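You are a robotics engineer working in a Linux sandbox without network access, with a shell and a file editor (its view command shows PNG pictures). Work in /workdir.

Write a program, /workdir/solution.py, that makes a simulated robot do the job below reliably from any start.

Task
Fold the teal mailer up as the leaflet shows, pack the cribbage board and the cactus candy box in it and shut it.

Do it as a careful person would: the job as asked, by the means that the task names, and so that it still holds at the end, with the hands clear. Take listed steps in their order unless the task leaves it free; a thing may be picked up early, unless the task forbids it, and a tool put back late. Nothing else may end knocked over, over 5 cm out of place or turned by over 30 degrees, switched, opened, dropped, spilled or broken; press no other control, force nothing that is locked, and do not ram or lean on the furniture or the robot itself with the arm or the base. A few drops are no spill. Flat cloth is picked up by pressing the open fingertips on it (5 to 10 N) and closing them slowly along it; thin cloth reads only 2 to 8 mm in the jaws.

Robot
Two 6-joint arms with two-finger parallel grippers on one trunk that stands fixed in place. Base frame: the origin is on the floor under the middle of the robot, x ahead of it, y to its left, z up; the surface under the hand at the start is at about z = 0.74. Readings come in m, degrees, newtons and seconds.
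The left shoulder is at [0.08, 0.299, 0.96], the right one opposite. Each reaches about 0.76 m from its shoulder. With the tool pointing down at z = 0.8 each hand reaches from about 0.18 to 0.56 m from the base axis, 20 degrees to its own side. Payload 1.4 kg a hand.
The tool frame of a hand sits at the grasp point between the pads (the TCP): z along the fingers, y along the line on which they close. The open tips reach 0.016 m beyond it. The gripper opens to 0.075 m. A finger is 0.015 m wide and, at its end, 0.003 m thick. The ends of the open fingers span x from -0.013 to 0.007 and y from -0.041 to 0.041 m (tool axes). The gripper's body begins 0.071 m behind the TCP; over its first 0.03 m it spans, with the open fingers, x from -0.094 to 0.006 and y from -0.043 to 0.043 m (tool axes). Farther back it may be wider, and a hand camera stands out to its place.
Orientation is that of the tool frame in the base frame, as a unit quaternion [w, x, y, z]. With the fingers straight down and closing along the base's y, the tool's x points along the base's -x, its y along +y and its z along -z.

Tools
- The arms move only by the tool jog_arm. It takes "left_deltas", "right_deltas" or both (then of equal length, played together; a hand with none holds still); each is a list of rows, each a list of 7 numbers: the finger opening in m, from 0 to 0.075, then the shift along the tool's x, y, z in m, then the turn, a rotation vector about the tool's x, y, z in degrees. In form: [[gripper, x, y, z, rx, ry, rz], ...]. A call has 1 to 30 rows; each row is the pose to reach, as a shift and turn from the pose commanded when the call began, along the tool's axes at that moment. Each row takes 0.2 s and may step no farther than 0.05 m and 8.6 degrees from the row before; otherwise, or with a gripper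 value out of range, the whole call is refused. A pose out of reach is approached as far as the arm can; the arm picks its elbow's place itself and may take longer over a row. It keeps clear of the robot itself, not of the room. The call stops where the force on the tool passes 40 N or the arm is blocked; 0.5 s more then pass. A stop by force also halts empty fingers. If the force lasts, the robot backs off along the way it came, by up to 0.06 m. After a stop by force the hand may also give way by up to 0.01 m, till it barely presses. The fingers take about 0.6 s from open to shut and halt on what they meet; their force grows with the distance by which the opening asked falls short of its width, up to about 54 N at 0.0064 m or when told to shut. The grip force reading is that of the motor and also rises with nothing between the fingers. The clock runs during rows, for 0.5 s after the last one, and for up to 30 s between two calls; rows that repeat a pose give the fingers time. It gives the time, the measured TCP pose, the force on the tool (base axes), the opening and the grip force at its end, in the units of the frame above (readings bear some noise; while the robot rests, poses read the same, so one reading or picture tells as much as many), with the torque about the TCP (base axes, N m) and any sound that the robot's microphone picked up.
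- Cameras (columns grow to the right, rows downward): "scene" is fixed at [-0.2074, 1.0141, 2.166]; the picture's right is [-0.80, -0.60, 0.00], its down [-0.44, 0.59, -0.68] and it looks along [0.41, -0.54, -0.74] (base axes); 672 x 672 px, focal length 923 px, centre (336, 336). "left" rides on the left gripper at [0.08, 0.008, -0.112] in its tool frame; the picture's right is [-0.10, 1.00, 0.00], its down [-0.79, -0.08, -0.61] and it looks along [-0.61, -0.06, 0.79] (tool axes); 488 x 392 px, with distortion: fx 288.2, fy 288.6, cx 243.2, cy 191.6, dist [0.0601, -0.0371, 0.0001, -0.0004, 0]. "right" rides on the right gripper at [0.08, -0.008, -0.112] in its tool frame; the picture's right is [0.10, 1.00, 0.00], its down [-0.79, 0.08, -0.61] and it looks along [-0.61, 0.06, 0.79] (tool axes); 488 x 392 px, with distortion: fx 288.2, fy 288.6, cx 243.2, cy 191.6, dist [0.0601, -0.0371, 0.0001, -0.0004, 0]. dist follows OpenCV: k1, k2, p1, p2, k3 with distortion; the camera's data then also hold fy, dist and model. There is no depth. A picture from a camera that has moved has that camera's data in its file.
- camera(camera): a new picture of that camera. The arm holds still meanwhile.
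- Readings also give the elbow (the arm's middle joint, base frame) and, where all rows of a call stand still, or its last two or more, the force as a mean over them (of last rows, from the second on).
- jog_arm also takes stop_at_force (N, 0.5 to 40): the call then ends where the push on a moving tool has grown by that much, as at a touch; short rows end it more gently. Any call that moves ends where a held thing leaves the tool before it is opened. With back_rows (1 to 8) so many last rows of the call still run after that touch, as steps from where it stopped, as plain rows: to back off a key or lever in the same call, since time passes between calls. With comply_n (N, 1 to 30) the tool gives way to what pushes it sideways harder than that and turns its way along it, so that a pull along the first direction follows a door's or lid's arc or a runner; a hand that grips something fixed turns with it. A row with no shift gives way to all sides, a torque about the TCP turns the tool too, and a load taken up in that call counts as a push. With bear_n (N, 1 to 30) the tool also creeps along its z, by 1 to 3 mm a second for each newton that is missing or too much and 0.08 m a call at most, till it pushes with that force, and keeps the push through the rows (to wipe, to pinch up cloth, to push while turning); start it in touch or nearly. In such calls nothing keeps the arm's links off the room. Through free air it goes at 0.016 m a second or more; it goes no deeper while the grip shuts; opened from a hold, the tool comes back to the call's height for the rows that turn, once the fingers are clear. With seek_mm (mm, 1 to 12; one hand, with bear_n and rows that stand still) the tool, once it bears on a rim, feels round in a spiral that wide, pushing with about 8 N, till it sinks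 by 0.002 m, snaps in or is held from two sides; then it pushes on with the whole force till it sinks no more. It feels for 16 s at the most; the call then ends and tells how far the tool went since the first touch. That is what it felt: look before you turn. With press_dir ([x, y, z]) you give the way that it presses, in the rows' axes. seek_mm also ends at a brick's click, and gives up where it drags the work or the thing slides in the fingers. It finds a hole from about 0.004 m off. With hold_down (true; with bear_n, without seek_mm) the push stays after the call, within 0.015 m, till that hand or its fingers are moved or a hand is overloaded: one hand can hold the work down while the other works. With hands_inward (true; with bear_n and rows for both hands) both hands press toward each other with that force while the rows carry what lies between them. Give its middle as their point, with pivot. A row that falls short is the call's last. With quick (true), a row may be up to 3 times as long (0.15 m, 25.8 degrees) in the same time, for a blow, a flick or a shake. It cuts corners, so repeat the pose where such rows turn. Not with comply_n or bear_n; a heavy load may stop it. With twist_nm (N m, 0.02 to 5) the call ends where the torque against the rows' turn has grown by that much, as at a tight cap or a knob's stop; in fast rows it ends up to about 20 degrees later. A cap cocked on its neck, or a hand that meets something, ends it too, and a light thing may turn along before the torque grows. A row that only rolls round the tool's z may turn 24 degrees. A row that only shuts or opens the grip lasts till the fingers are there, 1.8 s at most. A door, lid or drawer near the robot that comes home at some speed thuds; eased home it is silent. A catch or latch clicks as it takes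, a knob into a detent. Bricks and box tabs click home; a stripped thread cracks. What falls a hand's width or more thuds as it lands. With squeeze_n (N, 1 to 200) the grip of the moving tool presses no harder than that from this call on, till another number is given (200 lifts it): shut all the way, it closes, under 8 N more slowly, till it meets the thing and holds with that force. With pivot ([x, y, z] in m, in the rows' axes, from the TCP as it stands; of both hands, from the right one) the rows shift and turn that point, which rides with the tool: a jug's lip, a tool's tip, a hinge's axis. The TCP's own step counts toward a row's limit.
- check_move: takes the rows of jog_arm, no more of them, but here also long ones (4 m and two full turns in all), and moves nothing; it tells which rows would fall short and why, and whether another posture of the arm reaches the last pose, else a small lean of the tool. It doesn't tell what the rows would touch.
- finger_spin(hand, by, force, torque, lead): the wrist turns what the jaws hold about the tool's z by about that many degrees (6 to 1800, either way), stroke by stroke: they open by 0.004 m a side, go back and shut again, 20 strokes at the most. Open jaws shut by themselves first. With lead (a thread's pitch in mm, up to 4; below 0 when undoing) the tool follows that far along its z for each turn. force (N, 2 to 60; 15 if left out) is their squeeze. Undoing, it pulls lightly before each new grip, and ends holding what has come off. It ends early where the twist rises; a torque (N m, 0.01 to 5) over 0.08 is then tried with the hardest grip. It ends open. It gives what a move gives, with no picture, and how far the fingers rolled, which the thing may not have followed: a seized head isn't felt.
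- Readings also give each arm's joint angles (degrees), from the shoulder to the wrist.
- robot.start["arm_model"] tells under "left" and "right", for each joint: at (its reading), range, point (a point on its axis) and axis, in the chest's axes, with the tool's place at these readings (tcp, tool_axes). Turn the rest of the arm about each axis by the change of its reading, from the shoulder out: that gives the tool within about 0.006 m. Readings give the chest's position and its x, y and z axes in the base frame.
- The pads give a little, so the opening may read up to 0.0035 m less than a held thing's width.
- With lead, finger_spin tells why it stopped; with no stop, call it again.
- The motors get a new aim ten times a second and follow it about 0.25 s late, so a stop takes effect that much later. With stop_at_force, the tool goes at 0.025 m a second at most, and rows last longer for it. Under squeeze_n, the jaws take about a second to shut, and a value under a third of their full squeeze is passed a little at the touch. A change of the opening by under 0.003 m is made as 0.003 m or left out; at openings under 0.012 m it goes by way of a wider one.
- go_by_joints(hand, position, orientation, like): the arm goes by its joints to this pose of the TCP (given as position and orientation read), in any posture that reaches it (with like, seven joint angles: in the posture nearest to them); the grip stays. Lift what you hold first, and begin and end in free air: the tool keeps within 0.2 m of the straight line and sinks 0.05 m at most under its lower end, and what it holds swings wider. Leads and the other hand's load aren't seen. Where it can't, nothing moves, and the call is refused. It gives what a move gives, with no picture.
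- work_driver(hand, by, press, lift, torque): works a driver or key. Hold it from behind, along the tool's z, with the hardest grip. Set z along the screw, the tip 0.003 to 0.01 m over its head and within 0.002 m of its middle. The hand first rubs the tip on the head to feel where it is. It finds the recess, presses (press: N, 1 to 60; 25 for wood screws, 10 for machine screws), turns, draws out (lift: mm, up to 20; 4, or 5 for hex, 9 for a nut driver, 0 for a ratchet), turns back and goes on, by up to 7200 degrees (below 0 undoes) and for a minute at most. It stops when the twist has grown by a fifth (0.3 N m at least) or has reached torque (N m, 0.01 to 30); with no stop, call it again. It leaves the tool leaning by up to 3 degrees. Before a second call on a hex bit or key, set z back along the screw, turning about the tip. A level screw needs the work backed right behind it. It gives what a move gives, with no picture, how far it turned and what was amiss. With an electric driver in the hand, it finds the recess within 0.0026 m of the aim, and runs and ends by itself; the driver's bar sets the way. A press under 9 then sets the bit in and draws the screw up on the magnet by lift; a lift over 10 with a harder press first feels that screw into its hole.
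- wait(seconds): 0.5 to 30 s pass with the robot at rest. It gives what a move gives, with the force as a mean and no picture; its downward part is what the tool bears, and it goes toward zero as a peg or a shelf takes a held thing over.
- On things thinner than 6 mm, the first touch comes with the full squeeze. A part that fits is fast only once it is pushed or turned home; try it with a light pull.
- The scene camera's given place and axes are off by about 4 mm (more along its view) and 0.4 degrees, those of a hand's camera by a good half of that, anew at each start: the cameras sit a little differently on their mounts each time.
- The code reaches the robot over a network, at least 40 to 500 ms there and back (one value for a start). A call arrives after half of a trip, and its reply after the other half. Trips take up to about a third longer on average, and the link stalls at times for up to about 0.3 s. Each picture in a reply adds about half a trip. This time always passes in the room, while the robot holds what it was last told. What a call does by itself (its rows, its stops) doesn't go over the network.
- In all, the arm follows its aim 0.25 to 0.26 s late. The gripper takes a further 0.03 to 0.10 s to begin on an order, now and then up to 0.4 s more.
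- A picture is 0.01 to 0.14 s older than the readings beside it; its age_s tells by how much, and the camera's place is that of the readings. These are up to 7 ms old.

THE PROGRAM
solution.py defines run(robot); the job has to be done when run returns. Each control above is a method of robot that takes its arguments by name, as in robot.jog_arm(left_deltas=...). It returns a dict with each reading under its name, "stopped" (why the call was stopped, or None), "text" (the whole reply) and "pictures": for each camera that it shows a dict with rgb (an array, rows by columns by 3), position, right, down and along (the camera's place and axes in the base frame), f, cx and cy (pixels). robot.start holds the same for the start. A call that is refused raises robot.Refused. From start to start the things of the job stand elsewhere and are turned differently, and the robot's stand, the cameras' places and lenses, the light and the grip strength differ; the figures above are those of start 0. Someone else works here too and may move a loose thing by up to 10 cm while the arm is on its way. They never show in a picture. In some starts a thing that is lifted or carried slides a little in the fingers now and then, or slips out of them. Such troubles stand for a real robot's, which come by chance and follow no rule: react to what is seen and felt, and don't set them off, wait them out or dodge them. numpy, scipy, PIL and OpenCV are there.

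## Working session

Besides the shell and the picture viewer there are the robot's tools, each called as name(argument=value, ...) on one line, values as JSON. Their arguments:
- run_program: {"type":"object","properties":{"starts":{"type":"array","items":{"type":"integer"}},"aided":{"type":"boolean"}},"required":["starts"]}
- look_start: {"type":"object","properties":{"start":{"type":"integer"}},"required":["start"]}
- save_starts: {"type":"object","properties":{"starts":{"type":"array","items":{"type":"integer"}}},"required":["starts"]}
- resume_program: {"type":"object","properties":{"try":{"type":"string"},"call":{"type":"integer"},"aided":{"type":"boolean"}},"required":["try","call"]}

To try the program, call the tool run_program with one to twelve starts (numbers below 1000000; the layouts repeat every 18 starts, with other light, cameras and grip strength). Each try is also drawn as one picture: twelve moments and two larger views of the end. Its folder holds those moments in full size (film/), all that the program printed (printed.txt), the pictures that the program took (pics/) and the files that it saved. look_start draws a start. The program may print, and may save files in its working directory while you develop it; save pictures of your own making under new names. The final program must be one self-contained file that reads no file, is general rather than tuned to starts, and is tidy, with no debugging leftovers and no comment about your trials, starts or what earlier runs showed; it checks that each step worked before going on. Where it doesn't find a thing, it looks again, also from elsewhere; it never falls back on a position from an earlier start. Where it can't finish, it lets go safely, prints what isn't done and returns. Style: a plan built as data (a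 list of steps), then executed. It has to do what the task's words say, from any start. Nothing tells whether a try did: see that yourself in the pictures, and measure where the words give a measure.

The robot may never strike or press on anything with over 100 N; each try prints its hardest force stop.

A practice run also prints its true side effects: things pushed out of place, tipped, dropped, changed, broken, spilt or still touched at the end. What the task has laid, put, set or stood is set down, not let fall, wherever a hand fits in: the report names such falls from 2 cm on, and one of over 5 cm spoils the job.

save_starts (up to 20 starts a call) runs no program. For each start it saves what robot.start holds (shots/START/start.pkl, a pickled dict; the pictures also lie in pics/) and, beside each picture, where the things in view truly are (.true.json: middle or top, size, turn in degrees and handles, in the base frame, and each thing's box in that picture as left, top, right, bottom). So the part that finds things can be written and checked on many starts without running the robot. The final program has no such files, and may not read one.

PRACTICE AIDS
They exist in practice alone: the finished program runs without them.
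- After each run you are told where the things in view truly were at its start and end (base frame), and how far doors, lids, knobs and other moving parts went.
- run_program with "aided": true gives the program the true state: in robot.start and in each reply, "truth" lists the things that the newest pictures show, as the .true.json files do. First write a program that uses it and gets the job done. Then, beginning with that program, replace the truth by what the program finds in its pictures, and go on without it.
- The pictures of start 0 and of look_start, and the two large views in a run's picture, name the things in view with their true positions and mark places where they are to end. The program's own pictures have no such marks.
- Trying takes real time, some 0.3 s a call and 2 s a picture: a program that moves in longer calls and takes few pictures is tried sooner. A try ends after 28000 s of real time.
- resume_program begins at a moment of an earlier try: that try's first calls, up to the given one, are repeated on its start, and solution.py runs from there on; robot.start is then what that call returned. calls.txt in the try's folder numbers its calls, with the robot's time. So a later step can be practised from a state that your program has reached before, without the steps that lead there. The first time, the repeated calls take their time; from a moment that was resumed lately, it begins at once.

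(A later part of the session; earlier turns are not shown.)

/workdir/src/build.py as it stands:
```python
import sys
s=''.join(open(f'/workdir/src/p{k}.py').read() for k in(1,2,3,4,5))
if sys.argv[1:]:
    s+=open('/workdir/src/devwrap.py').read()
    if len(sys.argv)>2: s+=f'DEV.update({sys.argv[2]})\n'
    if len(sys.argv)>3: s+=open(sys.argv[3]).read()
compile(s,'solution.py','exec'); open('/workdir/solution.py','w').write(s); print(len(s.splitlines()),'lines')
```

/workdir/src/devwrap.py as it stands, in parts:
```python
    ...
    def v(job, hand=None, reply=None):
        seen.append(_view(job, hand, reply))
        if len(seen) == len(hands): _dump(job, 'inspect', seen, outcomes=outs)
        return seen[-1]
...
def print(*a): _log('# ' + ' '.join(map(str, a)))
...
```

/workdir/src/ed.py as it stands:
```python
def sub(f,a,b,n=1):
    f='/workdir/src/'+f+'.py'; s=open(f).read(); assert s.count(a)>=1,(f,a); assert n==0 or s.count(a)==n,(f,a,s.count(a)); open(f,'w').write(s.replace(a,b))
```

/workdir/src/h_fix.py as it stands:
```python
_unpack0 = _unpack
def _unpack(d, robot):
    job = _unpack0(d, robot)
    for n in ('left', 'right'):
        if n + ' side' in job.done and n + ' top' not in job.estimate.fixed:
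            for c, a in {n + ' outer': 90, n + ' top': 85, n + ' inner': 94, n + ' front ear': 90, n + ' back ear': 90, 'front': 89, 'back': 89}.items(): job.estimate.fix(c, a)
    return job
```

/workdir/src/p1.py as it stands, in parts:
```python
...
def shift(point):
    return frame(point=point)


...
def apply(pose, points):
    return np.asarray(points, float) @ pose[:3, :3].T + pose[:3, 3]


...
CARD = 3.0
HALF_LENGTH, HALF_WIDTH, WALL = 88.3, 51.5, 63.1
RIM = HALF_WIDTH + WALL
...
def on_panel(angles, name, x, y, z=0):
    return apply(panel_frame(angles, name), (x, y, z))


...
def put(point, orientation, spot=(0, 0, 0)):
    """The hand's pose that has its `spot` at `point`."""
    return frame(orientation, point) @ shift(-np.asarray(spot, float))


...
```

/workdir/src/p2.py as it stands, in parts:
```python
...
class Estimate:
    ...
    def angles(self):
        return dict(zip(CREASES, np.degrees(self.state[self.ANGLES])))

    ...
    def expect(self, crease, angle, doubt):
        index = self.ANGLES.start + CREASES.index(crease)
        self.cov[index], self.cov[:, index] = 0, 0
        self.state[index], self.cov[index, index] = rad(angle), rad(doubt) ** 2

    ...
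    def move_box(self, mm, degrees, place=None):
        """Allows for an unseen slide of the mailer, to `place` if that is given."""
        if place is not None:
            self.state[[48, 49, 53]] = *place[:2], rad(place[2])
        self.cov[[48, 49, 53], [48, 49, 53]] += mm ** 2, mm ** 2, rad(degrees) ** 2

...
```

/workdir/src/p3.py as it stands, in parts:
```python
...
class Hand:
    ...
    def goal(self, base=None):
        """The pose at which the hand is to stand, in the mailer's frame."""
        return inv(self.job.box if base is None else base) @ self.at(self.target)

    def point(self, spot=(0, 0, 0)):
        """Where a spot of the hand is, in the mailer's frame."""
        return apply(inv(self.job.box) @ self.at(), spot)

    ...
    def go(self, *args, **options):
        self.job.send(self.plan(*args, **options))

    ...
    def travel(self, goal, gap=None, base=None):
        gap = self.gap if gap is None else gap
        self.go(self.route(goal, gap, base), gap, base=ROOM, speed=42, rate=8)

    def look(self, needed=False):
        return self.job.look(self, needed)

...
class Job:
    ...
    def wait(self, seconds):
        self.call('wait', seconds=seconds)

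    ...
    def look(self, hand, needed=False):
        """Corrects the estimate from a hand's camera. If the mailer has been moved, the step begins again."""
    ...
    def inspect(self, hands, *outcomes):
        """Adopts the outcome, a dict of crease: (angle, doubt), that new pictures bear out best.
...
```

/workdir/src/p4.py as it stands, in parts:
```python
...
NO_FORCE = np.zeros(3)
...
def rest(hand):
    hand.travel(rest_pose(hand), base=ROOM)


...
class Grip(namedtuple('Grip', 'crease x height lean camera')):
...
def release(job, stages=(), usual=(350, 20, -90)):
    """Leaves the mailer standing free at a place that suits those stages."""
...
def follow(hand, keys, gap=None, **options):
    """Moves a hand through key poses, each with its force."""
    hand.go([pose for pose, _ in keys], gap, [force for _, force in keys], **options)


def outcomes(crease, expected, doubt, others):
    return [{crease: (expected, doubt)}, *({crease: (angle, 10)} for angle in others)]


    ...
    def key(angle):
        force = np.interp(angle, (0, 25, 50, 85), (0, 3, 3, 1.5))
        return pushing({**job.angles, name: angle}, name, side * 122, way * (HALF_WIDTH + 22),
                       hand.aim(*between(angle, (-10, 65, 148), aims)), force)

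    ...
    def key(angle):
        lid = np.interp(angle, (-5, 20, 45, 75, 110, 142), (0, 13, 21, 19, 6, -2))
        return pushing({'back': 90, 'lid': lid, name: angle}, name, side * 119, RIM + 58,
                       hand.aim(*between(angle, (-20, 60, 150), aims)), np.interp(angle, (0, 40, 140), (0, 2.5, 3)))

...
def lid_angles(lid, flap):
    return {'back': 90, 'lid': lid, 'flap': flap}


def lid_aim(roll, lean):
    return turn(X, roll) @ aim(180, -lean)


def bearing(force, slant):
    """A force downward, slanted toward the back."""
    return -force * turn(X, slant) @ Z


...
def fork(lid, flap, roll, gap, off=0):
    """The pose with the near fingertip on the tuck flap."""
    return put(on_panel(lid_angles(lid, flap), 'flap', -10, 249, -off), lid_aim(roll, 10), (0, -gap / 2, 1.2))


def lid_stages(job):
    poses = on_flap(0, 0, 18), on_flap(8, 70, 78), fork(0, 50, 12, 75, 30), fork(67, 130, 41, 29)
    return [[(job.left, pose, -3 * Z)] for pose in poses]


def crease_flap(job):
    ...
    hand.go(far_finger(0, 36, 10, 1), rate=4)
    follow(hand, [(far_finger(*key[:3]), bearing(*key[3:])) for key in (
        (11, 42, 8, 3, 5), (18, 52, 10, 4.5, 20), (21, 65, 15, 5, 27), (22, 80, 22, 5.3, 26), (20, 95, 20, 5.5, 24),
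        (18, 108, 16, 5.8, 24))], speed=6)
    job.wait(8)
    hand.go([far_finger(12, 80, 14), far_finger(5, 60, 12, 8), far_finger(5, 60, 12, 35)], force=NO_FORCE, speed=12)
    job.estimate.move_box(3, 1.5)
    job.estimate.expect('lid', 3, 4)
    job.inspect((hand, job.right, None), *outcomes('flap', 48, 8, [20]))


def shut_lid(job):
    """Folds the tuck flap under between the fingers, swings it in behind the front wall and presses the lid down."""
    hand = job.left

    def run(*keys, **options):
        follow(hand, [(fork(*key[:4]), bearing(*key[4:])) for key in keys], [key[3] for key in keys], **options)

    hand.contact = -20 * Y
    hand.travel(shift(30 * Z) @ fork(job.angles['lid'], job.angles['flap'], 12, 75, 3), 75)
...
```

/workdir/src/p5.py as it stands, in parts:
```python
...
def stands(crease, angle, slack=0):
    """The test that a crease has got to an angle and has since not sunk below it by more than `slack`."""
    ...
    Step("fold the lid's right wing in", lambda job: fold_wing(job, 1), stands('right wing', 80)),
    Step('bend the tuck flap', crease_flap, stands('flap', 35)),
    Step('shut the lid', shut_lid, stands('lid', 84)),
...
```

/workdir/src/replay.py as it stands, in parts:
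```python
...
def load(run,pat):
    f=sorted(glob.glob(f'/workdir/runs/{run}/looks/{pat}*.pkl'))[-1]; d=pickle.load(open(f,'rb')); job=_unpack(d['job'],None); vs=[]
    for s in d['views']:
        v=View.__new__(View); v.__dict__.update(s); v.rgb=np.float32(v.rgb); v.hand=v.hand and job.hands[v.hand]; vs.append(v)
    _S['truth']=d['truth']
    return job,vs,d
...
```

resume_program(try="102_start11", call=452, aided=true)

```text
start 11: the program ran to its end; ended at 934 s after 45 calls; force stops 0; side effects: none; picture: runs/103_start11/film.png
truly, at the start (base frame, m): teal mailer middle [0.408, 0.015, 0.741], turned -99.0 degrees; cribbage board middle [0.529, 0.264, 0.748], turned 51.0 degrees; teal mailer inside top [0.412, 0.014, 0.743], turned -99.0 degrees; cactus candy box middle [0.23, -0.163, 0.749], turned 91.0 degrees; teal mailer right front ear middle [0.31, -0.079, 0.741], turned to -0.0 degrees (shut 90.0, open 0.0); teal mailer right outer wall middle [0.389, -0.104, 0.741], turned to -0.0 degrees (shut 90.0, open 0.0); teal mailer right wall top middle [0.383, -0.138, 0.741], turned to -0.0 degrees (shut 90.0, open 0.0); teal mailer right inner wall middle [0.378, -0.172, 0.741], turned to -0.0 degrees (shut 90.0, open 0.0); teal mailer front wall middle [0.326, 0.028, 0.741], turned to 0.0 degrees (shut 90.0, open 0.0); teal mailer right back ear middle [0.471, -0.104, 0.741], turned to 0.0 degrees (shut 90.0, open 0.0); teal mailer back wall middle [0.49, 0.001, 0.741], turned to -0.0 degrees (shut 90.0, open 0.0); teal mailer left front ear middle [0.344, 0.134, 0.741], turned to -0.0 degrees (shut 90.0, open 0.0); teal mailer right lid wing middle [0.554, -0.11, 0.741], turned to 0.0 degrees (shut 90.0, open 0.0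); teal mailer left outer wall middle [0.427, 0.133, 0.741], turned to -0.0 degrees (shut 90.0, open 0.0); teal mailer lid middle [0.57, -0.011, 0.741], turned to -0.0 degrees (shut 90.0, open 0.0); teal mailer left back ear middle [0.505, 0.108, 0.741], turned to 0.0 degrees (shut 90.0, open 0.0)
truly, at the end (base frame, m): teal mailer left wall top middle [0.387, 0.135, 0.805], turned to 81.3 degrees (shut 90.0, open 0.0); teal mailer left outer wall middle [0.387, 0.139, 0.773], turned to 89.6 degrees (shut 90.0, open 0.0); teal mailer left inner wall middle [0.387, 0.131, 0.775], turned to 98.0 degrees (shut 90.0, open 0.0); teal mailer left lid wing middle [0.388, 0.127, 0.78], turned to 89.4 degrees (shut 90.0, open 0.0); teal mailer lid middle [0.39, 0.05, 0.803], turned to 91.0 degrees (shut 90.0, open 0.0); teal mailer front wall middle [0.338, 0.048, 0.773], turned to 89.2 degrees (shut 90.0, open 0.0); teal mailer tuck flap middle [0.341, 0.048, 0.773], turned to 88.7 degrees (shut 90.0, open 0.0); teal mailer right wall top middle [0.393, -0.035, 0.805], turned to 86.3 degrees (shut 90.0, open 0.0); mailer leaflet middle [0.589, -0.425, 0.873], turned -90.0 degrees; teal mailer back wall middle [0.44, 0.052, 0.773], turned to 91.2 degrees (shut 90.0, open 0.0); teal mailer right outer wall middle [0.393, -0.038, 0.773], turned to 89.6 degrees (shut 90.0, open 0.0); teal mailer right lid wing middle [0.394, -0.027, 0.78], turned to 90.8 degrees (shut 90.0, open 0.0)
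truly, parts that move: teal mailer right front ear turns from 90 (shut) to 0 (open) degrees: -0 at the start, -0 to 89.5 on the way, 89.5 at the end; teal mailer right outer wall turns from 90 (shut) to 0 (open) degrees: -0 at the start, -0 to 89.6 on the way, 89.6 at the end; teal mailer right wall top turns from 90 (shut) to 0 (open) degrees: -0 at the start, -0 to 86.8 on the way, 86.3 at the end; teal mailer right inner wall turns from 90 (shut) to 0 (open) degrees: -0 at the start, -0 to 93 on the way, 93 at the end; teal mailer front wall turns from 90 (shut) to 0 (open) degrees: 0 at the start, 0 to 90.8 on the way, 89.2 at the end; teal mailer right back ear turns from 90 (shut) to 0 (open) degrees: 0 at the start, 0 to 89.4 on the way, 89.4 at the end; teal mailer back wall turns from 90 (shut) to 0 (open) degrees: -0 at the start, -0 to 91.2 on the way, 91.2 at the end; teal mailer left front ear turns from 90 (shut) to 0 (open) degrees: -0 at the start, -0 to 89.5 on the way, 89.5 at the end
DONE
box[392 55 -88] err[2 5 -0] fr=88 ba=92 li=95(91) fl=84(89) lfe=90 lbe=90 lo=89 lt=84 li=94(98) lw=85(89) rfe=90 rbe=90 ro=90 rt=84 ri=94 rw=90
```

```bash
cd /workdir && cat > lg <<'EOF'
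#!/bin/bash
# lg RUN [from-call [to-call]] : compact log
f=$(ls -d /workdir/runs/$1* | tail -1)/log.txt
awk -v a=${2:-0} -v b=${3:-99999} '{ if ($1 ~ /^[0-9]+$/) n=$1; if (n>=a && n<=b) print }' $f | grep -v '^# [a-z]' | sed -E "s/ (lfe|lbe|rfe|rbe|lo|ro)=(89|90|91)( |$)/ /g; s/ (lfe|lbe|rfe|rbe|lo|ro)=(89|90|91)( |$)/ /g; s/ (lt|rt)=8[3-6](\(8[0-9]\))? (li|ri)=9[3-5](\(9[0-9]\))?//g; s/:[0-9]+ \|/ |/; s/-0([] ])/0\1/g; s/^  //" | cut -c1-${W:-190}
EOF
chmod +x lg; ./lg 103 461
```

```text
461 crease_flap |l[-41 49 239] e[-2 4 -1] F[-1 1 1] g44.5/0 
462 LOOK l 94/136 l[-1 -2 1] box[399 52 -88] err[5 4 -1] fr=89 ba=90 lw=89 rw=91
463 crease_flap |l[-30 57 199] e[0 0 2] F[0 -1 0] g44.5/0 
464 crease_flap |l[-30 56 199] e[0 -2 2] F[-2 -1 0] g2.2/53 M[397 49 -88 0] fl=5
465 crease_flap |l[-31 4 169] e[-1 -2 0] F[1 0 4] g2.2/53 li=9 fl=69
467 crease_flap |l[-30 34 191] e[0 2 1] F[-1 -1 1] g2.2/53 li=-1 fl=38
468 crease_flap |l[-30 50 202] e[-1 0 -1] F[0 -1 0] g26.0/0 
469 crease_flap |l[-27 33 190] e[-2 -2 -5] F[1 2 1] g43.7/0 
470 crease_flap |l[-25 31 196] e[0 -2 2] F[-2 -2 0] g43.7/0 
471 crease_flap |l[-26 2 146] e[0 10 4] F[-1 -2 5] g43.7/0 li=15 fl=113
473 crease_flap |l[-24 28 214] e[1 1 1] F[-1 -1 -1] g43.7/0 li=4 fl=67
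476 LOOK lrs 259/337 l[2 -4 1] r[4 -1 1] box[401 55 -88] err[3 7 0] fr=89 ba=90 li=7(4) fl=63(67) lw=86(89) rw=90
  inspect fl48>63 259/335 | fl20>60 171/310
== shut the lid | call 476 t=886 real=59 cpu=7 | box[401 55 -88] err[3 7 0] fr=89 ba=90 li=7(4) fl=63(67) lw=86(89) rw=90
477 shut_lid |l[-7 25 214] e[3 0 0] F[-1 -1 0] g74.8/0 
478 LOOK l 114/154 l[-2 2 0] box[400 54 -89] err[2 6 -1] fr=89 ba=90 li=6 fl=64(67) lw=86(89) rw=90
479 shut_lid |l[-12 29 184] e[-2 1 0] F[1 0 1] g74.8/0 
480 shut_lid |l[-11 7 153] e[0 6 -3] F[0 2 2] g71.7/0 li=14 fl=99
481 shut_lid |l[-10 -3 128] e[0 10 -4] F[-1 -2 2] g45.6/0 li=10 fl=125
482 shut_lid |l[-8 -3 122] e[2 10 -1] F[0 1 5] g28.0/2 li=15 fl=144
483 shut_lid |l[-6 -20 96] e[4 13 8] F[2 2 3] g28.3/3 M[394 47 -88 0] li=36
484 shut_lid |l[-7 -27 77] e[4 9 10] F[1 1 3] g28.3/3 li=52
485 shut_lid |l[-9 0 94] e[1 8 4] F[0 0 2] g62.2/1 li=57 fl=107
486 shut_lid |l[-8 -9 70] e[2 5 1] F[1 1 5] g62.2/1 li=86 fl=94
487 shut_lid |l[-9 -10 64] e[1 3 -4] F[1 -1 12] g62.2/0 li=92 fl=88
489 shut_lid |l[-11 -15 146] e[-1 -2 -3] F[-1 0 -1] g62.2/0 M[390 50 -88 0] 
490 rest |l[-290 -106 192] e[-3 0 1] F[1 1 0] g62.2/0 
493 LOOK lrs 353/441 l[-2 12 1] r[0 2 0] box[392 55 -88] err[2 5 0] fr=88 ba=92 li=95(91) fl=84(89) lw=85(89) rw=90
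  inspect li90>90 fl88>86 346/437 | li10>12 fl60>60 235/431 | li35>42 fl60>60 285/414 | li60>64 fl60>79 305/427
494 clear_hands |l[-293 -94 193] e[0 0 0] F[1 1 0] g62.2/0 
495 clear_hands |r[362 -117 189] e[0 0 0] F[0 0 0] 
496 rest |l[-286 -94 191] e[2 -1 0] F[0 -1 1] g62.2/0 
497 rest |r[362 -112 190] e[0 0 0] F[-1 -1 0] 
== END | call 497 t=934 real=97 cpu=14 | box[392 55 -88] err[2 5 0] fr=88 ba=92 li=95(91) fl=84(89) lw=85(89) rw=90
```

```bash
cd /workdir && python3 - <<'EOF'
s=open('src/p4.py').read()
a=s.index('def shut_lid(job):')
s=s[:a]+'''def lid_under_finger(hand):
    """The lid's angle, and the distance from its hinge, where the far fingertip touches it."""
    _, y, z = hand.point(hand.opening / 2 * Y) - (0, HALF_WIDTH, WALL + CARD / 2)
    return np.degrees(np.arctan2(-y, z)) + 1.5, np.hypot(y, z)


def shut_lid(job):
    """Folds the tuck flap under between the fingers, swings it in behind the front wall and presses the lid down."""
    hand = job.left
    release(job)
    hand.contact = -20 * Y
    hand.travel(shift(30 * Z) @ fork(job.angles['lid'], job.angles['flap'], 10, 75, 3), 75)
    hand.look(needed=True)
    start, flap = min(job.angles['lid'], 50), job.angles['flap']

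    def run(*keys, **options):
        follow(hand, [(fork(max(lid, start), *key[:3]), bearing(*key[3:])) for lid, *key in keys],
               [key[3] for key in keys], **options)

    hand.go(fork(start, flap, 10, 75, 3), speed=10)
    job.estimate.expect('lid', 45, 40)
    job.estimate.expect('flap', 70, 30)
    run((10, flap + 12, 10, 75, 2, 5), (14, 98, 8, 70, 3.3, 17), speed=6)
    run((18, 112, 4, 58, 4, 24), (20, 122, 0, 46, 4, 26), speed=6)
    run((20, 128, 0, 39, 3.5, 20), (20, 133, 0, 33, 2.5, 10), (20, 137, 0, 29, 2, 0), speed=3, hold=3)
    run((38, 137, 16, 29, 2.5, 0), (lid := 55, 137, 32, 29, 3, 5), speed=8)
    while lid < 85 and (short := 69 - lid_under_finger(hand)[0]) > 2:
        run((lid := lid + min(short, 12), 137, 42, 29, 3, 12), speed=8)
    spot, radius = apply(hand.goal(), (0, 14.5, 1.5)), lid_under_finger(hand)[1]
    hand.contact = 30 * Y
    hand.go([put(spot, lid_aim(roll, 10), (0, gap / 2, 1.5)) for roll, gap in ((30, 34), (15, 45), (3, 62))],
            [34, 45, 62], bearing(3, -5), speed=4, rate=3, hold=2)
    hand.go([put(on_panel(lid_angles(lid, 0), 'lid', -10, RIM + radius), lid_aim(0, 10), (0, 31, 1.5))
             for lid in (80, 89)], force=-4 * Z, speed=6)
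    hand.go(force=-12 * Z, hold=3)
    job.wait(3)
    hand.go(shift(80 * Z) @ hand.goal(), force=NO_FORCE, speed=10)
    rest(hand)
    job.estimate.move_box(4, 2)
    job.inspect((hand, job.right, None), {'lid': (90, 3), 'flap': (88, 3)},
                *({'lid': (lid, 10), 'flap': (75, 15)} for lid in (10, 35, 60)))
'''
s=s.replace("fork(0, 50, 12, 75, 30), fork(67, 130, 41, 29)","fork(0, 65, 10, 75, 30), fork(70, 137, 42, 29)")
s=s.replace("*outcomes('flap', 48, 8, [20])","*outcomes('flap', 64, 8, [40, 15])")
open('src/p4.py','w').write(s)
exec(open('src/ed.py').read())
sub('p5',"stands('flap', 35)","stands('flap', 45)")
EOF
python3 src/build.py dev "halt=1" src/h_fix.py
```

```text
2366 lines
```

resume_program(try="103_start11", call=476, aided=true)

```text
start 11: the program ran to its end; ended at 972 s after 40 calls; force stops 0; side effects: none; picture: runs/104_start11/film.png
truly, at the start (base frame, m): teal mailer middle [0.408, 0.015, 0.741], turned -99.0 degrees; cribbage board middle [0.529, 0.264, 0.748], turned 51.0 degrees; teal mailer inside top [0.412, 0.014, 0.743], turned -99.0 degrees; cactus candy box middle [0.23, -0.163, 0.749], turned 91.0 degrees; teal mailer right front ear middle [0.31, -0.079, 0.741], turned to -0.0 degrees (shut 90.0, open 0.0); teal mailer right outer wall middle [0.389, -0.104, 0.741], turned to -0.0 degrees (shut 90.0, open 0.0); teal mailer right wall top middle [0.383, -0.138, 0.741], turned to -0.0 degrees (shut 90.0, open 0.0); teal mailer right inner wall middle [0.378, -0.172, 0.741], turned to -0.0 degrees (shut 90.0, open 0.0); teal mailer front wall middle [0.326, 0.028, 0.741], turned to 0.0 degrees (shut 90.0, open 0.0); teal mailer right back ear middle [0.471, -0.104, 0.741], turned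 to 0.0 degrees (shut 90.0, open 0.0); teal mailer back wall middle [0.49, 0.001, 0.741], turned to -0.0 degrees (shut 90.0, open 0.0); teal mailer left front ear middle [0.344, 0.134, 0.741], turned to -0.0 degrees (shut 90.0, open 0.0); teal mailer right lid wing middle [0.554, -0.11, 0.741], turned to 0.0 degrees (shut 90.0, open 0.0); teal mailer left outer wall middle [0.427, 0.133, 0.741], turned to -0.0 degrees (shut 90.0, open 0.0); teal mailer lid middle [0.57, -0.011, 0.741], turned to -0.0 degrees (shut 90.0, open 0.0); teal mailer left back ear middle [0.505, 0.108, 0.741], turned to 0.0 degrees (shut 90.0, open 0.0)
truly, at the end (base frame, m): teal mailer left wall top middle [0.382, 0.141, 0.805], turned to 81.4 degrees (shut 90.0, open 0.0); teal mailer left outer wall middle [0.382, 0.144, 0.773], turned to 89.6 degrees (shut 90.0, open 0.0); teal mailer left lid wing middle [0.383, 0.133, 0.78], turned to 89.3 degrees (shut 90.0, open 0.0); teal mailer left inner wall middle [0.382, 0.137, 0.775], turned to 97.9 degrees (shut 90.0, open 0.0); teal mailer lid middle [0.386, 0.056, 0.803], turned to 90.0 degrees (shut 90.0, open 0.0); teal mailer tuck flap middle [0.337, 0.054, 0.774], turned to 89.6 degrees (shut 90.0, open 0.0); teal mailer front wall middle [0.334, 0.054, 0.773], turned to 89.2 degrees (shut 90.0, open 0.0); teal mailer back wall middle [0.437, 0.058, 0.773], turned to 91.2 degrees (shut 90.0, open 0.0); teal mailer right wall top middle [0.39, -0.029, 0.805], turned to 85.8 degrees (shut 90.0, open 0.0); mailer leaflet middle [0.589, -0.425, 0.873], turned -90.0 degrees; teal mailer right outer wall middle [0.39, -0.032, 0.773], turned to 89.6 degrees (shut 90.0, open 0.0); teal mailer right lid wing middle [0.39, -0.021, 0.78],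 turned to 90.7 degrees (shut 90.0, open 0.0)
truly, parts that move: teal mailer right front ear turns from 90 (shut) to 0 (open) degrees: -0 at the start, -0 to -0 on the way, -0 at the end; teal mailer right outer wall turns from 90 (shut) to 0 (open) degrees: -0 at the start, -0 to 89.6 on the way, 89.6 at the end; teal mailer right wall top turns from 90 (shut) to 0 (open) degrees: -0 at the start, -0 to 86.4 on the way, 85.8 at the end; teal mailer right inner wall turns from 90 (shut) to 0 (open) degrees: -0 at the start, -0 to 93.2 on the way, 93.2 at the end; teal mailer front wall turns from 90 (shut) to 0 (open) degrees: 0 at the start, 0 to 90.7 on the way, 89.2 at the end; teal mailer right back ear turns from 90 (shut) to 0 (open) degrees: 0 at the start, 0 to 89.5 on the way, 89.5 at the end; teal mailer back wall turns from 90 (shut) to 0 (open) degrees: -0 at the start, -0 to 91.2 on the way, 91.2 at the end; teal mailer left front ear turns from 90 (shut) to 0 (open) degrees: -0 at the start, -0 to -0 on the way, -0 at the end
DONE
box[388 61 -88] err[2 5 0] fr=88 ba=92 li=90 fl=86(90) lfe=90 lbe=90 lo=90 lt=84 li=94(98) lw=90 rfe=90 rbe=90 ro=90 rt=84 ri=94 rw=90
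```

```bash
cd /workdir && ./lg 104 0 493
cat > /tmp/sag.py <<'EOF'
import pickle,glob,numpy as np
np.set_printoptions(precision=2,suppress=True,linewidth=200)
R=[]
for f in ['runs/100_start11/moves.pkl','runs/102_start11/moves.pkl']:
    with open(f,'rb') as g:
        while True:
            try: R.append(pickle.load(g))
            except EOFError: break
print(len(R))
for side in (-1,):
    for r in [r for r in R if r['side']==side and r['learn']][:45]:
        c=r['cmd']; print(r['n'],r['who'][:12].ljust(12),'q',np.degrees(r['q']).round(0),'cmd-q',np.degrees(c[-1]-r['q']),'head',r['heading'].round(1))
EOF
python3 /tmp/sag.py
```

```text
resumed at 476 mismatch 0.5
== shut the lid | call 476 t=886 real=0 cpu=1 | box[401 55 -88] err[3 7 0] fr=89 ba=90 li=7(4) fl=63(67) lw=86(89) rw=90
477 shut_lid |l[-8 28 222] e[2 3 9] F[-1 1 0] g74.8/0 M[398 48 -88 0] fr=90 ba=91 li=4 fl=67 lt=81 li=98 lw=89 rw=91
478 LOOK l 108/148 l[-2 1 -1] box[400 54 -90] err[2 6 -2] fr=89 ba=90 li=6 fl=65 lw=86(89) rw=90
479 shut_lid |l[-10 26 180] e[0 -1 -3] F[0 1 1] g74.8/0 
480 shut_lid |l[-10 12 147] e[0 2 -5] F[0 0 4] g71.7/0 li=14 fl=111
481 shut_lid |l[-11 1 124] e[-1 3 -8] F[0 -2 1] g45.6/1 li=8 fl=130
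482 shut_lid |l[-9 2 122] e[1 5 -6] F[0 0 4] g27.7/1 M[395 48 -88 0] fl=148
483 shut_lid |l[-8 -21 90] e[2 9 5] F[1 1 4] g27.7/2 M[387 48 -89 0] li=34 fl=152
484 shut_lid |l[-9 -25 75] e[1 7 7] F[0 -1 6] g28.0/3 li=48
485 shut_lid |l[-9 -25 62] e[1 7 8] F[1 -1 3] g28.0/2 li=61
486 shut_lid |l[-10 4 80] e[0 10 3] F[-1 0 4] g62.4/1 li=66 fl=110
487 shut_lid |l[-10 3 75] e[0 8 7] F[0 -1 10] g62.7/3 li=75 fl=106
488 shut_lid |l[-11 1 72] e[0 6 3] F[-1 -1 17] g63.8/8 li=79 fl=103
490 shut_lid |l[-11 -8 141] e[0 -2 -7] F[1 1 -1] g62.2/0 M[373 55 -87 0] li=61 fl=107
491 rest |l[-287 -114 192] e[-1 -4 1] F[0 1 0] g62.2/0 
192
228 let_go:1537  q [ 29.   7. 131.  30.  62. -59.] cmd-q [-0.65  0.23 -0.6  -0.18 -1.02 -0.81] head [-1. -1. -1.  1. -1. -1.]
230 rest:1200    q [ -1.   4. 108.  71.  90.  -3.] cmd-q [-0.48 -0.31  0.05 -0.45  0.19  0.23] head [-1. -1. -1.  1.  1.  1.]
231 take_hold:15 q [ 3. 46. 84. 68. 60. 90.] cmd-q [ 0.14  0.82 -0.26 -0.67 -0.79  0.47] head [ 1.  1. -1. -1. -1.  1.]
233 take_hold:15 q [ 5. 46. 88. 65. 60. 92.] cmd-q [ 0.26  0.43 -0.09 -0.04 -0.85  0.13] head [ 1.   0.5  1.  -1.  -1.   1. ]
234 take_hold:15 q [ 9. 49. 93. 54. 59. 96.] cmd-q [ 0.13  1.16 -0.03  0.08 -0.71 -0.02] head [ 1.  1.  1. -1. -1.  1.]
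285 let_go:1537  q [  2.  27. 113.  42.  61.  95.] cmd-q [-0.09 -0.66 -0.73  0.41 -1.12 -0.35] head [-1. -1. -1.  1. -1. -1.]
287 rest:1200    q [ -0.   4. 109.  72.  90.  -2.] cmd-q [-0.27 -0.39  0.56  0.07 -0.88 -1.09] head [ 1. -1.  1.  1. -1. -1.]
297 fold_in:1787 q [ -6.  63.  61.  75.  38. -37.] cmd-q [-0.2   1.01 -0.05  0.12 -1.16 -0.9 ] head [-1.  1. -1.  1. -1. -1.]
299 fold_in:1789 q [  1.  63.  72.  55.  36. -27.] cmd-q [ 0.24  1.18  0.06  0.02 -0.95  0.27] head [ 1.   0.9  1.  -1.  -1.   1. ]
304 fold_in:1794 q [ -7.  42. 104.  39.  40.   3.] cmd-q [-0.37 -0.5  -0.67  0.4  -1.13 -0.66] head [-1. -1. -1.  1. -1. -1.]
308 rest:1200    q [ -1.   4. 109.  71.  91.  -2.] cmd-q [-0.37 -0.41  0.18  0.48 -0.23 -1.01] head [ 1. -1.  1.  1.  1. -1.]
313 fold_in:1787 q [  7.  -5. 154.   8.  80.  68.] cmd-q [ 0.39  0.46  0.85 -0.93 -0.24  0.59] head [ 1.  1.  1. -1.  1.  1.]
315 fold_in:1789 q [ 12.  17. 152. -14.  82.  72.] cmd-q [ 0.07  0.8  -0.6  -0.64 -0.27  0.37] head [ 1.  1. -1. -1.  1.  1.]
320 fold_in:1794 q [  1.  29. 111.  39.  62.  40.] cmd-q [-0.06 -0.62 -0.6   0.39 -0.55  0.05] head [-1.  -1.  -1.   1.   0.3 -1. ]
324 rest:1200    q [ -0.   4. 109.  72.  91.  -2.] cmd-q [-0.35 -0.6  -0.61  0.19 -0.31 -0.65] head [-1. -1. -1.  1.  1. -1.]
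329 raise_flat_s q [-17.  52.  84.  71.  43. -34.] cmd-q [-0.3   1.86 -1.43  0.97 -1.06 -0.76] head [-1.  1. -1.  1. -1. -1.]
331 raise_flat_s q [-17.  54.  92.  60.  42. -30.] cmd-q [ 0.4   1.41  0.14 -0.4  -1.2   0.12] head [ 1.  1.  1. -1. -1.  1.]
332 raise_flat_s q [-11.  54.  98.  48.  40. -22.] cmd-q [ 0.36 -0.8   0.45 -0.22 -1.01  0.3 ] head [ 1. -1.  1. -1. -1.  1.]
342 roll_side:19 q [ 35.  27. 127.   1. 107.  25.] cmd-q [-0.17 -1.06  0.94 -0.2  -1.74 -0.41] head [-1. -1.  1. -1. -1. -1.]
344 roll_side:19 q [ 34.  26. 130.  -0. 105.  24.] cmd-q [ 0.17 -0.88  0.4   0.28 -0.51 -0.06] head [-1. -1.  1. -1. -1. -1.]
346 roll_side:19 q [ 34.  25. 130.   0. 105.  24.] cmd-q [ 0.04 -0.61  0.06  0.46  0.1   0.07] head [-1. -1.  1. -1. -1. -1.]
349 roll_side:19 q [ 34.  26. 129.   1. 106.  24.] cmd-q [ 0.03  1.4  -0.41 -0.72  0.68  0.85] head [ 1.  1. -1.  1.  1.  1.]
352 roll_side:19 q [ 34.  15. 125.  16. 106.  25.] cmd-q [ 0.04 -0.54 -0.19 -0.02  0.18  0.33] head [ 0.9 -1.  -1.   1.   1.   0.9]
353 inspect_side q [ 35.   7. 126.  23. 107.  26.] cmd-q [ 0.25 -0.79  0.44  0.47  0.28  0.38] head [ 1.  -1.   0.9  1.   1.   1. ]
357 rest:1200    q [ -0.   4. 109.  71.  90.  -2.] cmd-q [-0.65 -0.22 -1.29  0.61 -0.33 -0.73] head [-1. -1. -1.  1. -1. -1.]
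366 approach:128 q [-22.  23. 109.  51.  90.   6.] cmd-q [-0.09  1.21 -1.6  -0.09  0.03  0.72] head [-1.   1.  -1.  -1.  -0.9  1. ]
368 pick_up:1306 q [-22.  30. 115.  39.  90.   7.] cmd-q [-0.01  1.26 -0.27 -0.28  0.32 -0.28] head [-1.   1.   1.  -1.  -0.9 -1. ]
371 pick_up:1311 q [-22.  30. 113.  41.  91.   7.] cmd-q [-0.07 -0.96 -0.47  0.55  0.14 -0.29] head [-1.  -1.  -1.   1.  -0.9 -1. ]
372 pack:1400    q [-22.  21. 109.  55.  91.   7.] cmd-q [-0.11 -0.88 -0.66  0.34 -0.04 -0.37] head [-0.8 -1.  -1.   1.  -0.9 -0.8]
373 pack:1401    q [ 36.  12. 120.  44.  96. -56.] cmd-q [ 0.41 -1.04  0.35  0.06  0.54 -0.23] head [ 1. -1.  1. -1.  1. -1.]
375 pack:1404    q [ 51.  38.  85.  56.  97. -40.] cmd-q [ 0.25  0.16 -0.16  0.25  0.85  0.2 ] head [ 1.  1. -1.  1.  1.  1.]
376 set_down:131 q [ 49.  46.  89.  43.  97. -42.] cmd-q [-0.34  0.35  0.96 -0.73  0.23 -0.72] head [-1.  1.  1. -1.  0. -1.]
379 set_down:132 q [ 50.  38.  86.  55.  98. -40.] cmd-q [ 0.2  -0.88 -0.62  0.22  0.36  0.07] head [ 1. -1. -1.  1.  1.  1.]
381 pack:1409    q [ 38.   9. 122.  45.  96. -54.] cmd-q [-0.04 -1.02  0.88 -0.07 -0.25 -0.26] head [-1. -1.  1. -1. -1. -1.]
382 rest:1216    q [  0.   4. 109.  72.  91.  -2.] cmd-q [-0.81 -0.73 -0.51  0.22 -0.34 -0.04] head [-1. -1. -1.  1. -1.  1.]
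411 fold_in:1806 q [  5.  44.  57.  87.  55. -64.] cmd-q [ 0.48  1.46 -1.62  0.57 -0.65 -0.51] head [ 1.  1. -1.  1. -1. -1.]
413 fold_in:1808 q [ 11.  44.  71.  69.  54. -57.] cmd-q [ 0.21  0.34  1.03 -0.49 -0.36  0.64] head [ 1.   0.8  1.  -1.  -1.   1. ]
418 fold_in:1813 q [ -2.  23. 101.  60.  48. -31.] cmd-q [-0.22 -0.61 -1.11  1.    0.42 -0.46] head [-1. -1. -1.  1.  1. -1.]
422 rest:1216    q [ -1.   4. 108.  72.  91.  -2.] cmd-q [ 0.37 -0.5   0.48  0.15  0.17  0.49] head [ 1. -1.  1.  1.  1.  1.]
431 take_hold:15 q [ 30.   6. 134.  24.  61. -56.] cmd-q [ 0.16  0.47  0.5  -0.65  0.51  0.35] head [ 1.  1.  1. -1.  1.  1.]
433 take_hold:15 q [ 32.   8. 134.  21.  62. -54.] cmd-q [ 0.2   0.45  0.72 -1.01  0.5   0.59] head [ 1.  1.  1. -1.  1.  1.]
434 take_hold:15 q [ 36.  18. 135.   8.  64. -49.] cmd-q [ 0.09  0.48 -0.65 -0.81  0.3   0.31] head [ 1.   1.  -0.7 -1.   1.   1. ]
457 let_go:1555  q [ 20.  13. 122.  33.  59. -64.] cmd-q [-0.16 -0.53 -0.49 -0.04 -0.58 -0.32] head [-1. -1. -1.  1. -1. -1.]
459 rest:1216    q [ -0.   4. 109.  71.  91.  -2.] cmd-q [-0.37 -0.08 -1.01  0.47  0.41  0.45] head [-1. -1. -1.  1.  1.  1.]
460 crease_flap: q [ 32.  27.  70.  68.  89. -58.] cmd-q [ 0.09  0.31  1.13 -0.71 -0.01 -0.34] head [ 1.   1.   1.  -1.  -0.6  0.3]
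```

```bash
cd /workdir && ./lg 104 491 512
cat > /tmp/sag.py <<'EOF'
import pickle,glob,numpy as np
np.set_printoptions(precision=2,suppress=True,linewidth=200)
R=[]
for f in ['runs/100_start11/moves.pkl','runs/102_start11/moves.pkl']:
    with open(f,'rb') as g:
        while True:
            try: R.append(pickle.load(g))
            except EOFError: break
for side in (-1,1):
    S=[r for r in R if r['side']==side and r['learn'] and 'roll_side' not in r['who']]
    for j in range(6):
        y=np.degrees([r['cmd'][-1][j]-r['q'][j] for r in S])
        # heading by the commanded rows
        def cmdhead(r):
            d=np.degrees(np.diff(np.r_[[r['q0']],r['cmd']][1:,j])); k=np.flatnonzero(abs(d)>.02)
            return d[k[-1]] if len(k) else 0
        h=np.array([r['heading'][j] for r in S]); v=np.array([cmdhead(r) for r in S]); q=np.array([r['q'] for r in S])
        for nm,A in (('h',np.c_[h*0+1,h]),('h,v',np.c_[h*0+1,h,np.clip(v,-5,5)]),('h,v,q',np.c_[h*0+1,h,np.clip(v,-5,5),np.sin(q[:,1]),np.cos(q[:,1]+q[:,2]-np.pi/2),np.sin(q[:,4]-np.pi/2)])):
            c=np.linalg.lstsq(A,y,rcond=None)[0]; print(side,j,nm.ljust(6),'rms %.2f'%(y-A@c).std(),c, end=' | ')
        print()
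EOF
python3 /tmp/sag.py
```

```text
491 rest |l[-287 -114 192] e[-1 -4 1] F[0 1 0] g62.2/0 
494 LOOK lrs 277/380 l[1 36 0] r[2 8 0] box[376 60 -87] err[3 5 0] fr=89 ba=91 li=41(61) fl=103(107) lw=91 rw=91
  inspect li90>85 fl88>86 226/419 | li10>31 fl75>76 195/369 | li35>42 fl75>102 271/378 | li60>63 fl75>74 221/391
== shut the lid | call 494 t=920 real=44 cpu=11 | box[376 60 -87] err[3 5 0] fr=89 ba=91 li=41(61) fl=103(107) lw=91 rw=91
495 shut_lid |l[-8 -20 146] e[2 1 -2] F[1 0 0] g75.0/0 
496 LOOK l 62/93 l[0 1 0] box[374 60 -88] err[1 5 -1] fr=89 ba=91 li=62 fl=103(107) lw=91 rw=90
497 shut_lid |l[-11 -28 103] e[-1 0 0] F[-1 1 2] g75.0/0 
498 shut_lid |l[-11 -29 97] e[-1 1 -6] F[0 0 -1] g70.0/0 
499 shut_lid |l[-10 -20 92] e[1 8 -3] F[-1 -2 0] g46.2/1 M[389 54 -89 0] 
500 shut_lid |l[-7 -14 100] e[3 13 5] F[-1 0 5] g30.8/13 M[392 52 -87 0] li=55 fl=132
  ! {'stopped': 'stopped in row 5 (left hand): the held thing left the tool; the commanded pose is now the measured one', 'stopped in row 5 (left hand)': 'the held thing left the tool; the c
502 shut_lid |l[-9 -32 80] e[1 -2 -5] F[1 1 0] g28.6/1 li=66 fl=109
503 shut_lid |l[-10 -33 67] e[0 -1 -4] F[0 0 2] g28.6/1 li=72 fl=106
504 shut_lid |l[-12 -6 92] e[-2 0 -3] F[0 0 0] g62.4/0 M[389 54 -87 0] 
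505 shut_lid |l[-11 -11 64] e[-1 2 -4] F[0 1 1] g62.4/1 li=91 fl=90
506 shut_lid |l[-12 -12 62] e[-2 1 -6] F[0 1 12] g62.4/0 
508 shut_lid |l[-10 -14 148] e[0 -1 -1] F[0 1 -1] g62.4/0 M[386 56 -88 0] 
509 rest |l[-285 -73 192] e[-3 1 1] F[0 1 0] g62.4/0 
512 LOOK lrs 352/432 l[0 -13 2] r[0 -15 0] box[388 61 -88] err[2 5 0] fr=88 ba=92 li=90 fl=86(90) lw=90 rw=90
  inspect li90>90 fl88>86 352/432 | li10>40 fl75>74 265/368 | li35>40 fl75>74 265/368 | li60>59 fl75>73 299/424
-1 0 h      rms 0.20 [-0.04  0.23] | -1 0 h,v    rms 0.19 [-0.03  0.17  0.05] | -1 0 h,v,q  rms 0.17 [ 0.06  0.19  0.03  0.3  -0.25  0.11] | 
-1 1 h      rms 0.38 [0.12 0.73] | -1 1 h,v    rms 0.38 [0.12 0.72 0.  ] | -1 1 h,v,q  rms 0.35 [-0.26  0.71  0.   -0.13  0.44 -0.48] | 
-1 2 h      rms 0.45 [-0.08  0.58] | -1 2 h,v    rms 0.45 [-0.08  0.53  0.02] | -1 2 h,v,q  rms 0.44 [-0.28  0.5   0.04  0.1   0.28  0.26] | 
-1 3 h      rms 0.36 [-0.04  0.37] | -1 3 h,v    rms 0.35 [-0.04  0.2   0.05] | -1 3 h,v,q  rms 0.34 [-0.15  0.23  0.05  0.34 -0.02  0.09] | 
-1 4 h      rms 0.40 [-0.16  0.4 ] | -1 4 h,v    rms 0.40 [-0.16  0.35  0.03] | -1 4 h,v,q  rms 0.33 [-0.27  0.35  0.02  0.29  0.17  0.72] | 
-1 5 h      rms 0.25 [-0.1   0.43] | -1 5 h,v    rms 0.24 [-0.1   0.37  0.03] | -1 5 h,v,q  rms 0.24 [ 0.23  0.34  0.04 -0.05 -0.38  0.1 ] | 
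1 0 h      rms 0.20 [-0.05  0.22] | 1 0 h,v    rms 0.19 [-0.04  0.13  0.05] | 1 0 h,v,q  rms 0.18 [-0.06  0.14  0.05  0.03  0.04  0.1 ] | 
1 1 h      rms 0.31 [0.02 0.62] | 1 1 h,v    rms 0.31 [0.02 0.6  0.01] | 1 1 h,v,q  rms 0.28 [-0.32  0.66  0.01 -0.28  0.58  0.04] | 
1 2 h      rms 0.44 [-0.23  0.51] | 1 2 h,v    rms 0.43 [-0.21  0.41  0.06] | 1 2 h,v,q  rms 0.43 [ 0.13  0.43  0.04 -0.04 -0.41  0.14] | 
1 3 h      rms 0.41 [-0.03  0.41] | 1 3 h,v    rms 0.40 [-0.03  0.34  0.02] | 1 3 h,v,q  rms 0.37 [ 0.    0.46  0.01  0.39 -0.29 -0.28] | 
1 4 h      rms 0.44 [-0.11  0.33] | 1 4 h,v    rms 0.43 [-0.11  0.25  0.09] | 1 4 h,v,q  rms 0.39 [ 0.12  0.17  0.09  0.36 -0.32  0.6 ] | 
1 5 h      rms 0.26 [0.  0.3] | 1 5 h,v    rms 0.25 [0.01 0.18 0.06] | 1 5 h,v,q  rms 0.24 [-0.11  0.18  0.05  0.01  0.17  0.08] | 
```

```bash
cd /workdir && cat > /tmp/sag.py <<'EOF'
import pickle,glob,numpy as np
np.set_printoptions(precision=2,suppress=True,linewidth=200)
R=[]
for f in ['runs/100_start11/moves.pkl','runs/102_start11/moves.pkl']:
    with open(f,'rb') as g:
        while True:
            try: R.append(pickle.load(g))
            except EOFError: break
F=np.array([.22,.67,.55,.4,.37,.37])
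rows=[]
for side in (-1,1):
    S=[r for r in R if r['side']==side]
    for p,r in zip(S,S[1:]):
        if not (r['learn'] and p['learn']) or 'roll_side' in r['who']: continue
        for j in range(6):
            d=lambda r:np.degrees(r['cmd'][-1][j]-r['q'][j])
            c=np.degrees(r['cmd'][:,j]); v=np.diff(c); k=np.flatnonzero(abs(v)>.02); v=v[k[-1]] if len(k) else 0
            rows.append((j,r['heading'][j],p['heading'][j],d(r),d(p),np.degrees(r['q'][j]-r['q0'][j]),v,len(c), np.degrees(r['cmd'][-1][j]-r['q0'][j])))
A=np.array(rows); j=A[:,0].astype(int)
res=A[:,3]-F[j]*A[:,1]; resp=A[:,4]-F[j]*A[:,2]
for nm,m in (('same',A[:,1]*A[:,2]>0),('opp',A[:,1]*A[:,2]<0)):
    for lo,hi in ((0,.3),(.3,2),(2,8),(8,300)):
        k=m&(abs(A[:,5])>=lo)&(abs(A[:,5])<hi)&(j>0)
        print(nm,lo,hi,k.sum(),'rms res %.2f prev %.2f corr %.2f'%(np.sqrt((res[k]**2).mean()),np.sqrt((resp[k]**2).mean()),np.corrcoef(res[k],resp[k])[0,1]), 'lag along move %.2f'%np.mean(A[k,3]*np.sign(A[k,5])/F[j[k]]))
for jj in range(6):
    k=(j==jj)&(abs(A[:,5])>.3); x=A[k,3]*np.sign(A[k,1]); o=np.argsort(abs(A[k,6])); print(jj,'lag by speed',[ '%.1f:%.2f±%.2f'%(abs(A[k,6])[c].mean(),x[c].mean(),x[c].std()) for c in np.array_split(o,4)])
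    k=(j==jj)&(abs(A[:,5])<.1); print('   stuck', A[k,3])
EOF
python3 /tmp/sag.py
```

```text
same 0 0.3 16 rms res 0.45 prev 0.40 corr 0.62 lag along move 0.39
same 0.3 2 30 rms res 0.44 prev 0.37 corr 0.71 lag along move 1.07
same 2 8 53 rms res 0.37 prev 0.41 corr 0.56 lag along move 1.03
same 8 300 82 rms res 0.38 prev 0.35 corr 0.35 lag along move 0.89
opp 0 0.3 2 rms res 0.22 prev 0.42 corr 1.00 lag along move 0.39
opp 0.3 2 20 rms res 0.34 prev 0.44 corr 0.69 lag along move 0.77
opp 2 8 30 rms res 0.36 prev 0.39 corr 0.33 lag along move 0.58
opp 8 300 92 rms res 0.38 prev 0.43 corr 0.08 lag along move 0.89
0 lag by speed ['0.3:0.23±0.20', '1.1:0.17±0.22', '1.8:0.27±0.11', '3.6:0.33±0.25']
   stuck [-0.11 -0.11]
1 lag by speed ['0.4:0.60±0.40', '1.6:0.64±0.29', '3.0:0.70±0.40', '5.1:0.80±0.40']
   stuck [ 0.43  0.34 -0.22]
2 lag by speed ['0.5:0.60±0.35', '1.3:0.42±0.32', '1.9:0.55±0.49', '5.2:0.61±0.58']
   stuck []
3 lag by speed ['1.1:0.31±0.35', '2.9:0.37±0.31', '3.8:0.33±0.39', '5.3:0.52±0.38']
   stuck []
4 lag by speed ['0.2:0.45±0.34', '0.5:0.53±0.35', '1.4:0.37±0.46', '3.7:0.35±0.43']
   stuck [ 0.03  0.32 -0.04 -0.21 -0.07]
5 lag by speed ['0.5:0.39±0.28', '1.6:0.27±0.30', '3.0:0.41±0.29', '4.4:0.49±0.22']
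   stuck [0.05]
```

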